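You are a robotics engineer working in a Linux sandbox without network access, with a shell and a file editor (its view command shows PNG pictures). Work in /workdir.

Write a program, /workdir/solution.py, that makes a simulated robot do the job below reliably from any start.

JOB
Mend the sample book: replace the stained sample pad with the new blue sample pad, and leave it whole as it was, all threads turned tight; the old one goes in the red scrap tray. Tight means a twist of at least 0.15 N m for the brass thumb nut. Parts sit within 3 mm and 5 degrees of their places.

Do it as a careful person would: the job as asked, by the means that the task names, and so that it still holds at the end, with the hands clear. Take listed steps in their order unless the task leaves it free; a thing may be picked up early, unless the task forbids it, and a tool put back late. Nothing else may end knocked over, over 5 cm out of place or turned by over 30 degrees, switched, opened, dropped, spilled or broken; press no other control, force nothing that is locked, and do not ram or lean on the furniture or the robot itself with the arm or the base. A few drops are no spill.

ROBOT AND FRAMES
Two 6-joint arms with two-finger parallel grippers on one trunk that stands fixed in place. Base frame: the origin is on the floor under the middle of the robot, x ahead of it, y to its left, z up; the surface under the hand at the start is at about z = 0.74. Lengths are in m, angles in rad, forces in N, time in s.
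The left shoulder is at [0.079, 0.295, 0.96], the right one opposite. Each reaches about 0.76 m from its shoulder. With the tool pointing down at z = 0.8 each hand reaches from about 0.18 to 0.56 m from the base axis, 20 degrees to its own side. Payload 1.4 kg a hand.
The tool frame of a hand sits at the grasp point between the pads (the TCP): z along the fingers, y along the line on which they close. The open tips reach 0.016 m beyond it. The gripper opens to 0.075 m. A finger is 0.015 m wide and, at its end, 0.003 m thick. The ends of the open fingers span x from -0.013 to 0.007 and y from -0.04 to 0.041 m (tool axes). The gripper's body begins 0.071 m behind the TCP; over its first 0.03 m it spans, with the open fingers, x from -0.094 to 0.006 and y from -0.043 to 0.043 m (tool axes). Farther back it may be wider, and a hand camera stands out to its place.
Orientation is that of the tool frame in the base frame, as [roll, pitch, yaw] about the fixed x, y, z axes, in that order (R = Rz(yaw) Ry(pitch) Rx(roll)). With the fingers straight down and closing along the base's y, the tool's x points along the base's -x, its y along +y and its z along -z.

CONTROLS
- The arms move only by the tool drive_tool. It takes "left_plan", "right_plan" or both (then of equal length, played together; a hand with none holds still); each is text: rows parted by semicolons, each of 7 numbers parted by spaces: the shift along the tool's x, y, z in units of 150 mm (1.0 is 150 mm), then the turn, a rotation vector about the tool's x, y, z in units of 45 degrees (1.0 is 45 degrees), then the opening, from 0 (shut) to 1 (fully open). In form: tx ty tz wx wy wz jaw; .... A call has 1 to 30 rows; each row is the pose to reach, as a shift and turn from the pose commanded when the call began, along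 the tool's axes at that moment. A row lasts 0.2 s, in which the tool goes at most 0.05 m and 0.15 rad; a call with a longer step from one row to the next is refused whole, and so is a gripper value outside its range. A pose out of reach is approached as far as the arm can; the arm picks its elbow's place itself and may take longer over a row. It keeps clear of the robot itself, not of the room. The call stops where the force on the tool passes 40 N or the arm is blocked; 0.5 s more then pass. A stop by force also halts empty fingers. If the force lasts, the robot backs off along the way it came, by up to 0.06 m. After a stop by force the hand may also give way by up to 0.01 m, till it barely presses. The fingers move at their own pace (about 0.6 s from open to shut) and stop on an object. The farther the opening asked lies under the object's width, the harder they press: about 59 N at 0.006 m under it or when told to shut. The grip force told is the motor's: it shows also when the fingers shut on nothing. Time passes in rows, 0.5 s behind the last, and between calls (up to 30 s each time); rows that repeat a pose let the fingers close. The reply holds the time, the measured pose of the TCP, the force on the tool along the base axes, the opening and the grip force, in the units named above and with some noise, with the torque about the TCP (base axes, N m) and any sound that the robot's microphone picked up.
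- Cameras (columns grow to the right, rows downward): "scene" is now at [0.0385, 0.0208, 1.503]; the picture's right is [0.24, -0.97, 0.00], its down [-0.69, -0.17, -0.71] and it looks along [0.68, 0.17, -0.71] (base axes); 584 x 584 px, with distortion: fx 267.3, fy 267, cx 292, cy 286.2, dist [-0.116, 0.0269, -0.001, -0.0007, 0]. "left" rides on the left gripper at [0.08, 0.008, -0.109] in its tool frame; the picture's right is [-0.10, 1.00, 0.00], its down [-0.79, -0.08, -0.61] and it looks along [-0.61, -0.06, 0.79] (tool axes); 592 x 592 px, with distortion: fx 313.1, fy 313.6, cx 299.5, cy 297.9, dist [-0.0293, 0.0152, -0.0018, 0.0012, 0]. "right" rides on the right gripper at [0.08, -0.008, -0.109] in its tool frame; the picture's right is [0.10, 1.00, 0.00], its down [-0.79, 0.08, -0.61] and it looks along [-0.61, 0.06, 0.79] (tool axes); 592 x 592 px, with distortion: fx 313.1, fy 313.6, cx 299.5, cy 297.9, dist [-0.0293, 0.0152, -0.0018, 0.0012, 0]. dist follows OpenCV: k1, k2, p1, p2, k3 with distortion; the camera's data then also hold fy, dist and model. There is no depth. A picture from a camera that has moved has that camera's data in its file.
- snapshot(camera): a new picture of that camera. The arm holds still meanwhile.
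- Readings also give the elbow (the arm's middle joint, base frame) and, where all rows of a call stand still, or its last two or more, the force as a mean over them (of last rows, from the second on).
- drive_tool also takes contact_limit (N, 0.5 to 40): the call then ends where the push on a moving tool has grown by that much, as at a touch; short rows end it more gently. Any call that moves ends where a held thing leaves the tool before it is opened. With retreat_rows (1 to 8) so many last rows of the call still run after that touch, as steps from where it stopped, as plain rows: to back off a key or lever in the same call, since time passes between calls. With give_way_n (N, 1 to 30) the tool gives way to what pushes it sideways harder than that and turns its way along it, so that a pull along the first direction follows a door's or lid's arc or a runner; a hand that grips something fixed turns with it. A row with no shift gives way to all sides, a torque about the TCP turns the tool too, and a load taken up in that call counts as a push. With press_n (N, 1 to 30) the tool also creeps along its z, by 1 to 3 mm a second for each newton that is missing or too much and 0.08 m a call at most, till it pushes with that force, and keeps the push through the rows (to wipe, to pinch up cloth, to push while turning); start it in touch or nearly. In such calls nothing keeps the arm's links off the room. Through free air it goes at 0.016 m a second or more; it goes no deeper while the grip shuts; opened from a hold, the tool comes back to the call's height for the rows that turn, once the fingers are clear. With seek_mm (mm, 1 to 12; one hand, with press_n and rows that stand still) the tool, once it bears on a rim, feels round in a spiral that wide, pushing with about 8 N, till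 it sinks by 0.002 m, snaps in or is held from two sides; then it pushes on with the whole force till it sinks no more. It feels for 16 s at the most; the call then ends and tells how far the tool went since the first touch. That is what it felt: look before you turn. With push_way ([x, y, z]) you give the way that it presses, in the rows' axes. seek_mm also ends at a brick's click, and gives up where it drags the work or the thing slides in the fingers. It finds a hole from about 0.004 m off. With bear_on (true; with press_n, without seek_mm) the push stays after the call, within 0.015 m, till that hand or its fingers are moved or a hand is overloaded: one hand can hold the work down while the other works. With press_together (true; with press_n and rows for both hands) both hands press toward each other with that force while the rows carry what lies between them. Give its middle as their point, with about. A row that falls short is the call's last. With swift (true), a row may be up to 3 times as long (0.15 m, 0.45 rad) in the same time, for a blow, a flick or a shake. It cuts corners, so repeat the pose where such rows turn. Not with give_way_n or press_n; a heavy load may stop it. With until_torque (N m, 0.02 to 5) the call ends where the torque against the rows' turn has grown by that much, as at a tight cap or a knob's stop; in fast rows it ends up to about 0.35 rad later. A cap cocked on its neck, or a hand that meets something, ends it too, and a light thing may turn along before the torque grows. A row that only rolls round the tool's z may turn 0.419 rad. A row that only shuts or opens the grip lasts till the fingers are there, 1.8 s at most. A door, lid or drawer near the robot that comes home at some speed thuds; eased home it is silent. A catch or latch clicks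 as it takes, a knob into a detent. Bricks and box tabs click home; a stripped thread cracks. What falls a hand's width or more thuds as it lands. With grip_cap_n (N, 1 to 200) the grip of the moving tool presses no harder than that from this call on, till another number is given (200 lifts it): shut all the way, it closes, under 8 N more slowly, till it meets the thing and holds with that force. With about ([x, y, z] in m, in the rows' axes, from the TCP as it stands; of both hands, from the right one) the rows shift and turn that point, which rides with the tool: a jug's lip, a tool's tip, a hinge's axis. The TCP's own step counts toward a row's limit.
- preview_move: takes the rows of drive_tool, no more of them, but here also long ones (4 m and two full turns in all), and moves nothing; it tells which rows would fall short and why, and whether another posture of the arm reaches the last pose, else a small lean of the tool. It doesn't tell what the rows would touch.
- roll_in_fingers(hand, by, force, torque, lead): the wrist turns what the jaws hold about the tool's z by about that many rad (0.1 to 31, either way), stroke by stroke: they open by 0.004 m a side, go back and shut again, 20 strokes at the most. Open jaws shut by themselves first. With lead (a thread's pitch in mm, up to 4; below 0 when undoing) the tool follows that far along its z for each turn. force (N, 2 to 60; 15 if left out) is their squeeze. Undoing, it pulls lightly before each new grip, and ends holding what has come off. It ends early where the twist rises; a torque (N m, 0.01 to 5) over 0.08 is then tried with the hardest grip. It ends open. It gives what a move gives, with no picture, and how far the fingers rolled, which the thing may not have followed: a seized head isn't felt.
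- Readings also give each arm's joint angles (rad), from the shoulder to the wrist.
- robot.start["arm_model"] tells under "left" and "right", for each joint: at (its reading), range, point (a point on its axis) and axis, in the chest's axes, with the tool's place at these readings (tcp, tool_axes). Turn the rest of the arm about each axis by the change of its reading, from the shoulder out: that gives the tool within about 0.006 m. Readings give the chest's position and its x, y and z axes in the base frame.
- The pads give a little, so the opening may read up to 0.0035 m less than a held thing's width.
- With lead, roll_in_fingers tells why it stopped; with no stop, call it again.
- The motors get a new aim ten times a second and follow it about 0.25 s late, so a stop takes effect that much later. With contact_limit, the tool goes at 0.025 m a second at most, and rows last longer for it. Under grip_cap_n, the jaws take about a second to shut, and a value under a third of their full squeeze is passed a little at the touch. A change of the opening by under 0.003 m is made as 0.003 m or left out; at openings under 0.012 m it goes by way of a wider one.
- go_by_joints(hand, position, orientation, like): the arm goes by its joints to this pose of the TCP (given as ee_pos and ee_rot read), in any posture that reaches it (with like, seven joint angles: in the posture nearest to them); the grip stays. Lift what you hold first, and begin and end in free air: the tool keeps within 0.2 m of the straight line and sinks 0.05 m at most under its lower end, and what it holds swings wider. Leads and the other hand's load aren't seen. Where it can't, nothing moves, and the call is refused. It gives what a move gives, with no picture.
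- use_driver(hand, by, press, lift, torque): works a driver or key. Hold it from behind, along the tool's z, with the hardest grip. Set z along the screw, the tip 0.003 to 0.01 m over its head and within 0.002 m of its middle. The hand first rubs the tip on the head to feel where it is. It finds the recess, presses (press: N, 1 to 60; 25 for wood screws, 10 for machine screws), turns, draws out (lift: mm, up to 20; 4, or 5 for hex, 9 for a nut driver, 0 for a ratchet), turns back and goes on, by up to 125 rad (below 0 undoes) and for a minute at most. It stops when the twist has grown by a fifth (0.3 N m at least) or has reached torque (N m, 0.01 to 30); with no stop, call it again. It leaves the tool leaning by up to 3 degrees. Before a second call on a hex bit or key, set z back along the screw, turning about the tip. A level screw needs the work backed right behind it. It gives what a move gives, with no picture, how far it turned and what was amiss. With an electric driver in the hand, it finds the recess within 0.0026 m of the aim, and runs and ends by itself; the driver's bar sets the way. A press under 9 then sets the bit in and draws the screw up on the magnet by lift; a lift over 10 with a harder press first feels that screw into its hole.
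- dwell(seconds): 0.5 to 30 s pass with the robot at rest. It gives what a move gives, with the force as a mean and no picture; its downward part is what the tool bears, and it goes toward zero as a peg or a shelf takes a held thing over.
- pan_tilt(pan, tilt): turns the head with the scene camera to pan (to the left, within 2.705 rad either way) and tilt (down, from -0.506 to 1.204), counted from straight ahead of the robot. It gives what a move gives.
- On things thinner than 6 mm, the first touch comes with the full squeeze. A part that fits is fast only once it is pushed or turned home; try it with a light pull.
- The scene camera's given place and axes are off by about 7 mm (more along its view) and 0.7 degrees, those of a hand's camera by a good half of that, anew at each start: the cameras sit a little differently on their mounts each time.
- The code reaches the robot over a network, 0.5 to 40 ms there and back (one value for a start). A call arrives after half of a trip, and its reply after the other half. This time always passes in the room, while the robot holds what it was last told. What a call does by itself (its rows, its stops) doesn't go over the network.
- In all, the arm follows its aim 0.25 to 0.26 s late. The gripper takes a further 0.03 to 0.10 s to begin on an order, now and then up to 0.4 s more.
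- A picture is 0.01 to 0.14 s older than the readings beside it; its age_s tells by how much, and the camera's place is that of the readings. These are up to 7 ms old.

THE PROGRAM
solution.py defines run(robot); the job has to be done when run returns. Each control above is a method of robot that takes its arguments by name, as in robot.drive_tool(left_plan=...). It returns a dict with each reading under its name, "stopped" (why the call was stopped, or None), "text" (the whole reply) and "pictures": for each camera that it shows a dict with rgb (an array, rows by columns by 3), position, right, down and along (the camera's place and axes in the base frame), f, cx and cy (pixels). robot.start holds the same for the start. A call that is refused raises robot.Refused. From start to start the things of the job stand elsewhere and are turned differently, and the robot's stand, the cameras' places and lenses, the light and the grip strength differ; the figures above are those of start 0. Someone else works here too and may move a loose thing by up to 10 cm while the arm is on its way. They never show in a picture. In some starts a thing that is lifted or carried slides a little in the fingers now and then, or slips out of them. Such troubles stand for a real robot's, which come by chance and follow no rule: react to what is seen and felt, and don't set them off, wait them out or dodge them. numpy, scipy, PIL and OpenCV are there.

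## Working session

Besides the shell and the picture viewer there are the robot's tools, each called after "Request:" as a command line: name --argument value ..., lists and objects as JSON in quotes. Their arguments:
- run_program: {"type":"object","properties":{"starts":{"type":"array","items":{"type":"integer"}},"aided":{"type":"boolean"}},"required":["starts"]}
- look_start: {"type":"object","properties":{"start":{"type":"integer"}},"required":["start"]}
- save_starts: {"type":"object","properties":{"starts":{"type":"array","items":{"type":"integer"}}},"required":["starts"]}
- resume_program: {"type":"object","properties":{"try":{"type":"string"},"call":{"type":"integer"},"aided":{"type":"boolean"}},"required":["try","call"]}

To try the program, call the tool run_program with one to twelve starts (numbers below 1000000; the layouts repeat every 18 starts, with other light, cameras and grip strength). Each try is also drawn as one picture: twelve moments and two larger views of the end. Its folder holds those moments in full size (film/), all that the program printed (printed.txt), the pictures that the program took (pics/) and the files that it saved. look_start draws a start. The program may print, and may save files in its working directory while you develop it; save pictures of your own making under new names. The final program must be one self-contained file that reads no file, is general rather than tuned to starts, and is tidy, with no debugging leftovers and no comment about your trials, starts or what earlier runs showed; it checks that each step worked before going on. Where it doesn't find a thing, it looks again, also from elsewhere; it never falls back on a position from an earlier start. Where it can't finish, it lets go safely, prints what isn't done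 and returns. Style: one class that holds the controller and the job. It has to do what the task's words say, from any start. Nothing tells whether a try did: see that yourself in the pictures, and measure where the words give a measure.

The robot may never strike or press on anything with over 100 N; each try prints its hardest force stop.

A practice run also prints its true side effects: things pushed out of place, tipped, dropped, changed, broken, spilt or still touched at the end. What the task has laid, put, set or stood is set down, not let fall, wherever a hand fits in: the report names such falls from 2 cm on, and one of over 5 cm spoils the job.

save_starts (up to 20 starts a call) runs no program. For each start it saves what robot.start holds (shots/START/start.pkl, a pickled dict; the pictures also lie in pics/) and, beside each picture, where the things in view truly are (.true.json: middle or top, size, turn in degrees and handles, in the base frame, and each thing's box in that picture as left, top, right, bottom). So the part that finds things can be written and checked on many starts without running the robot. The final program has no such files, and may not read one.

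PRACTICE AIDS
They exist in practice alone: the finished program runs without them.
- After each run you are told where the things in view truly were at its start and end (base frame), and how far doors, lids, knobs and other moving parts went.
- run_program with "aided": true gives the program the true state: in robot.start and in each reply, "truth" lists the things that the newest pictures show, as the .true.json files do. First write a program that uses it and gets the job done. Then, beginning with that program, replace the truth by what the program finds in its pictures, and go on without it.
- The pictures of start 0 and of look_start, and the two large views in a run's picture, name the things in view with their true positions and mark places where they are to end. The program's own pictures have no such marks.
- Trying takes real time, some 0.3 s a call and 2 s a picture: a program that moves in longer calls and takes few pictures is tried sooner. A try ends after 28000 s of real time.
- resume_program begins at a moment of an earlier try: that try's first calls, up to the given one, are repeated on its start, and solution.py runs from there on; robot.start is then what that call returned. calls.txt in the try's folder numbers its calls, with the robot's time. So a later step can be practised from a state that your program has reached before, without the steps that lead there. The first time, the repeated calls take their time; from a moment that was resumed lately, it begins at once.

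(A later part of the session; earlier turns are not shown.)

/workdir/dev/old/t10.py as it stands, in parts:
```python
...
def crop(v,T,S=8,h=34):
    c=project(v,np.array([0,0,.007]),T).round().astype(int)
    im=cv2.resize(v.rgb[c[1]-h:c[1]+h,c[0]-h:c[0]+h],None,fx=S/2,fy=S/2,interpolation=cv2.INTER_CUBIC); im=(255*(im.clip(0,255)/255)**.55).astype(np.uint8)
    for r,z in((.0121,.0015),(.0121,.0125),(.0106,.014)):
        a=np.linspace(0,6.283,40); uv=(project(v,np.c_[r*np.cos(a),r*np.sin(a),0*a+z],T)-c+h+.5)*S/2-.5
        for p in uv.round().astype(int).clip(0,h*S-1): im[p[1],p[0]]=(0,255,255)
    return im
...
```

Request:
run_program --starts '[414,415,416,417,418,419]'

```text
start 414: the program ran to its end; ended at 1645 s after 1134 calls; force stops 0; side effects: none; picture: runs/059_start414/film.png
truly, at the start (base frame, m): sample book middle [0.473, 0.164, 0.77], turned -143.0 degrees; red sample pad middle [0.473, 0.164, 0.754], turned -143.0 degrees; green sample pad middle [0.473, 0.164, 0.766], turned -143.0 degrees; blue sample pad middle [0.632, 0.442, 0.752], turned 113.0 degrees; front cover middle [0.473, 0.164, 0.788], turned -143.0 degrees; brass thumb nut middle [0.522, 0.182, 0.799], turned -143.0 degrees; brass thumb nut middle [0.443, 0.121, 0.799], turned -143.0 degrees; stained sample pad middle [0.473, 0.164, 0.778], turned -143.0 degrees; scrap tray top [0.559, -0.14, 0.744], turned -87.0 degrees; spare pad board middle [0.559, 0.378, 0.746], turned -76.0 degrees; red scrap tray middle [0.559, -0.14, 0.755], turned -87.0 degrees
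truly, at the end (base frame, m): sample book middle [0.471, 0.161, 0.77], turned -143.0 degrees; red sample pad middle [0.471, 0.162, 0.754], turned -143.0 degrees; green sample pad middle [0.472, 0.162, 0.766], turned -143.0 degrees; blue sample pad middle [0.471, 0.162, 0.778], turned -143.0 degrees; front cover middle [0.472, 0.162, 0.788], turned -143.0 degrees; brass thumb nut middle [0.521, 0.179, 0.799], turned 7.0 degrees; brass thumb nut middle [0.441, 0.119, 0.799], turned 135.0 degrees; stained sample pad middle [0.563, -0.141, 0.75], turned -87.0 degrees; scrap tray top [0.559, -0.14, 0.744], turned -87.0 degrees; spare pad board middle [0.556, 0.377, 0.746], turned -74.0 degrees; red scrap tray middle [0.559, -0.14, 0.755], turned -87.0 degrees
The sample book is mended.

start 415: the program ran to its end; ended at 1664 s after 1128 calls; force stops 0; side effects: none; picture: runs/059_start415/film.png
truly, at the start (base frame, m): sample book middle [0.544, 0.118, 0.77], turned -137.0 degrees; red sample pad middle [0.544, 0.118, 0.754], turned -137.0 degrees; green sample pad middle [0.544, 0.118, 0.766], turned -137.0 degrees; blue sample pad middle [0.603, 0.295, 0.758], turned -55.0 degrees; front cover middle [0.544, 0.118, 0.788], turned -137.0 degrees; brass thumb nut middle [0.591, 0.14, 0.799], turned -137.0 degrees; brass thumb nut middle [0.518, 0.072, 0.799], turned -137.0 degrees; stained sample pad middle [0.544, 0.118, 0.778], turned -137.0 degrees; scrap tray top [0.565, -0.107, 0.744], turned -81.0 degrees; red scrap tray middle [0.565, -0.107, 0.755], turned -81.0 degrees; spare pad board middle [0.596, 0.343, 0.746], turned -107.0 degrees
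truly, at the end (base frame, m): sample book middle [0.543, 0.115, 0.77], turned -136.0 degrees; red sample pad middle [0.543, 0.116, 0.754], turned -136.0 degrees; green sample pad middle [0.543, 0.116, 0.766], turned -136.0 degrees; blue sample pad middle [0.543, 0.115, 0.778], turned -137.0 degrees; front cover middle [0.544, 0.115, 0.788], turned -137.0 degrees; brass thumb nut middle [0.591, 0.138, 0.799], turned 23.0 degrees; brass thumb nut middle [0.518, 0.069, 0.799], turned -160.0 degrees; stained sample pad middle [0.542, -0.126, 0.75], turned -81.0 degrees; scrap tray top [0.565, -0.107, 0.744], turned -81.0 degrees; spare pad board middle [0.596, 0.342, 0.746], turned -107.0 degrees; red scrap tray middle [0.565, -0.107, 0.755], turned -81.0 degrees
The sample book is mended.

start 416: the program ran to its end; ended at 1613 s after 1132 calls; force stops 0; side effects: none; picture: runs/059_start416/film.png
truly, at the start (base frame, m): sample book middle [0.514, 0.093, 0.77], turned -127.0 degrees; red sample pad middle [0.514, 0.093, 0.754], turned -127.0 degrees; green sample pad middle [0.514, 0.093, 0.766], turned -127.0 degrees; blue sample pad middle [0.592, 0.324, 0.758], turned -169.0 degrees; front cover middle [0.514, 0.093, 0.788], turned -127.0 degrees; brass thumb nut middle [0.557, 0.123, 0.799], turned -127.0 degrees; brass thumb nut middle [0.497, 0.044, 0.799], turned -127.0 degrees; stained sample pad middle [0.514, 0.093, 0.778], turned -127.0 degrees; scrap tray top [0.534, -0.152, 0.744], turned -77.0 degrees; red scrap tray middle [0.534, -0.152, 0.755], turned -77.0 degrees
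truly, at the end (base frame, m): sample book middle [0.512, 0.091, 0.77], turned -127.0 degrees; red sample pad middle [0.512, 0.092, 0.754], turned -127.0 degrees; green sample pad middle [0.513, 0.092, 0.766], turned -127.0 degrees; blue sample pad middle [0.512, 0.091, 0.778], turned -127.0 degrees; front cover middle [0.512, 0.092, 0.788], turned -127.0 degrees; brass thumb nut middle [0.555, 0.122, 0.799], turned 10.0 degrees; brass thumb nut middle [0.495, 0.042, 0.799], turned -29.0 degrees; stained sample pad middle [0.537, -0.151, 0.75], turned -77.0 degrees; scrap tray top [0.537, -0.151, 0.744], turned -77.0 degrees; spare pad board middle [0.616, 0.388, 0.746], turned -82.0 degrees; red scrap tray middle [0.537, -0.151, 0.755], turned -77.0 degrees
The sample book is mended.

start 417: the program ran to its end; ended at 1630 s after 1154 calls; force stops 0; side effects: none; picture: runs/059_start417/film.png
truly, at the start (base frame, m): sample book middle [0.516, 0.134, 0.77], turned -104.0 degrees; red sample pad middle [0.516, 0.134, 0.754], turned -104.0 degrees; green sample pad middle [0.516, 0.134, 0.766], turned -104.0 degrees; blue sample pad middle [0.638, 0.456, 0.758], turned 1.0 degrees; front cover middle [0.516, 0.134, 0.788], turned -104.0 degrees; brass thumb nut middle [0.544, 0.178, 0.799], turned -104.0 degrees; brass thumb nut middle [0.519, 0.081, 0.799], turned -104.0 degrees; stained sample pad middle [0.516, 0.134, 0.778], turned -104.0 degrees; scrap tray top [0.583, -0.134, 0.744], turned -115.0 degrees; red scrap tray middle [0.583, -0.134, 0.755], turned -115.0 degrees; spare pad board middle [0.639, 0.371, 0.746], turned -80.0 degrees
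truly, at the end (base frame, m): sample book middle [0.515, 0.131, 0.77], turned -105.0 degrees; red sample pad middle [0.514, 0.131, 0.754], turned -105.0 degrees; green sample pad middle [0.514, 0.131, 0.766], turned -105.0 degrees; blue sample pad middle [0.515, 0.132, 0.778], turned -105.0 degrees; front cover middle [0.514, 0.132, 0.788], turned -105.0 degrees; brass thumb nut middle [0.543, 0.175, 0.799], turned 44.0 degrees; brass thumb nut middle [0.517, 0.078, 0.799], turned -4.0 degrees; stained sample pad middle [0.569, -0.139, 0.75], turned -115.0 degrees; scrap tray top [0.583, -0.134, 0.744], turned -115.0 degrees; spare pad board middle [0.639, 0.371, 0.746], turned -80.0 degrees; red scrap tray middle [0.583, -0.134, 0.755], turned -115.0 degrees
The sample book is mended.

start 418: the program ran to its end; ended at 1802 s after 1293 calls; force stops 0; side effects: none; picture: runs/059_start418/film.png
truly, at the start (base frame, m): sample book middle [0.552, 0.236, 0.77], turned -146.0 degrees; red sample pad middle [0.552, 0.236, 0.754], turned -146.0 degrees; green sample pad middle [0.552, 0.236, 0.766], turned -146.0 degrees; blue sample pad middle [0.673, 0.596, 0.758], turned 151.0 degrees; front cover middle [0.552, 0.236, 0.788], turned -146.0 degrees; brass thumb nut middle [0.602, 0.251, 0.799], turned -146.0 degrees; brass thumb nut middle [0.52, 0.194, 0.799], turned -146.0 degrees; stained sample pad middle [0.552, 0.236, 0.778], turned -146.0 degrees; scrap tray top [0.631, 0.003, 0.744], turned -81.0 degrees; red scrap tray middle [0.631, 0.003, 0.755], turned -81.0 degrees
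truly, at the end (base frame, m): sample book middle [0.55, 0.233, 0.77], turned -146.0 degrees; red sample pad middle [0.551, 0.233, 0.754], turned -146.0 degrees; green sample pad middle [0.551, 0.233, 0.766], turned -146.0 degrees; blue sample pad middle [0.55, 0.233, 0.778], turned -146.0 degrees; front cover middle [0.55, 0.233, 0.788], turned -146.0 degrees; brass thumb nut middle [0.6, 0.248, 0.799], turned -40.0 degrees; brass thumb nut middle [0.517, 0.192, 0.799], turned -42.0 degrees; stained sample pad middle [0.633, 0.036, 0.75], turned -126.0 degrees; scrap tray top [0.631, 0.003, 0.744], turned -81.0 degrees; spare pad board middle [0.634, 0.51, 0.746], turned -92.0 degrees
Setback: the first nut slipped out of the fingers.
The sample book is mended.

start 419: the program ran to its end; ended at 1663 s after 1176 calls; force stops 0; side effects: none; picture: runs/059_start419/film.png
truly, at the start (base frame, m): sample book middle [0.467, 0.199, 0.77], turned -52.0 degrees; red sample pad middle [0.467, 0.199, 0.754], turned -52.0 degrees; green sample pad middle [0.467, 0.199, 0.766], turned -52.0 degrees; blue sample pad middle [0.554, 0.514, 0.758], turned -130.0 degrees; front cover middle [0.467, 0.199, 0.788], turned -52.0 degrees; brass thumb nut middle [0.449, 0.248, 0.799], turned -52.0 degrees; brass thumb nut middle [0.511, 0.17, 0.799], turned -52.0 degrees; stained sample pad middle [0.467, 0.199, 0.778], turned -52.0 degrees; scrap tray top [0.485, -0.065, 0.744], turned -105.0 degrees; red scrap tray middle [0.485, -0.065, 0.755], turned -105.0 degrees; spare pad board middle [0.534, 0.45, 0.746], turned -82.0 degrees
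truly, at the end (base frame, m): sample book middle [0.466, 0.196, 0.77], turned -51.0 degrees; red sample pad middle [0.465, 0.196, 0.754], turned -52.0 degrees; green sample pad middle [0.466, 0.196, 0.766], turned -52.0 degrees; blue sample pad middle [0.466, 0.196, 0.778], turned -52.0 degrees; front cover middle [0.466, 0.197, 0.788], turned -51.0 degrees; brass thumb nut middle [0.447, 0.245, 0.799], turned 101.0 degrees; brass thumb nut middle [0.509, 0.167, 0.799], turned -3.0 degrees; stained sample pad middle [0.469, -0.074, 0.75], turned -105.0 degrees; scrap tray top [0.485, -0.065, 0.744], turned -105.0 degrees; spare pad board middle [0.533, 0.45, 0.746], turned -83.0 degrees; red scrap tray middle [0.485, -0.065, 0.755], turned -105.0 degrees
The sample book is mended.
```

```bash
cd /workdir; md5sum solution.py runs/059_start419/solution.py runs/052_start402/solution.py runs/041_start300/solution.py; grep -H Setback runs/041_*/printed.txt runs/052_*/printed.txt runs/059_*/printed.txt; cat runs/041_*/printed.txt runs/052_*/printed.txt runs/059_*/printed.txt | grep -c mended; python3 - <<'E'
from PIL import Image, ImageDraw
import glob
W=Image.new('RGB',(1680,600))
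for i,s in enumerate(range(414,420)):
    f=sorted(glob.glob(f'runs/059_start{s}/film/*'))[-1]
    im=Image.open(f).convert('RGB').crop((170,110,450,260)).resize((560,300),Image.LANCZOS)
    ImageDraw.Draw(im).text((5,5),str(s),fill=(255,255,0)); W.paste(im,(i%3*560,i//3*300))
W.save('/tmp/ends059.png')
E
```

```text
6d3d7937a6795e715f740c95dd182d4d  solution.py
6d3d7937a6795e715f740c95dd182d4d  runs/059_start419/solution.py
6d3d7937a6795e715f740c95dd182d4d  runs/052_start402/solution.py
6d3d7937a6795e715f740c95dd182d4d  runs/041_start300/solution.py
runs/041_start300/printed.txt:Setback: the stained pad wasn't seen well from all sides.
runs/041_start301/printed.txt:Setback: the stained pad slipped out of the fingers.
runs/052_start402/printed.txt:Setback: the stained pad slipped out of the fingers.
runs/052_start403/printed.txt:Setback: the stained pad slipped out of the fingers.
runs/052_start413/printed.txt:Setback: the stained pad slipped out of the fingers.
runs/059_start418/printed.txt:Setback: the first nut slipped out of the fingers.
30
```

View /tmp/ends059.png

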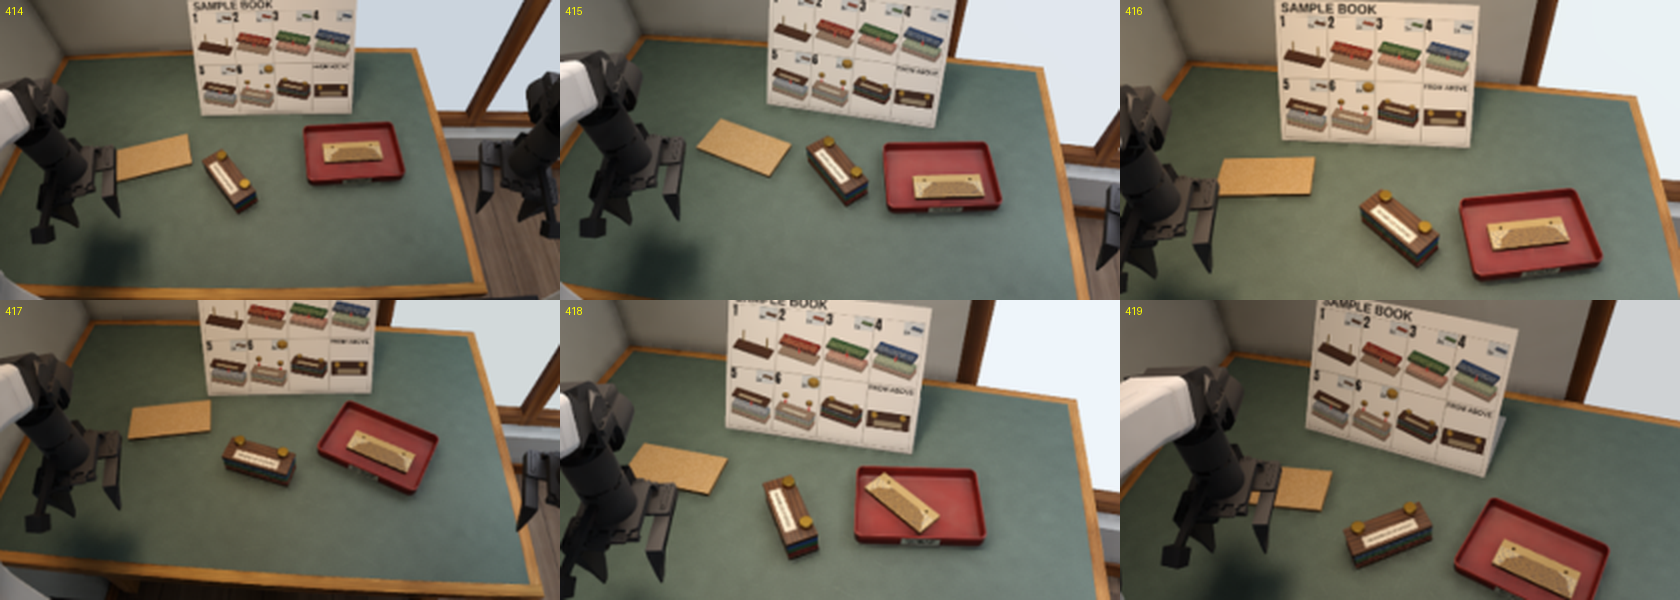

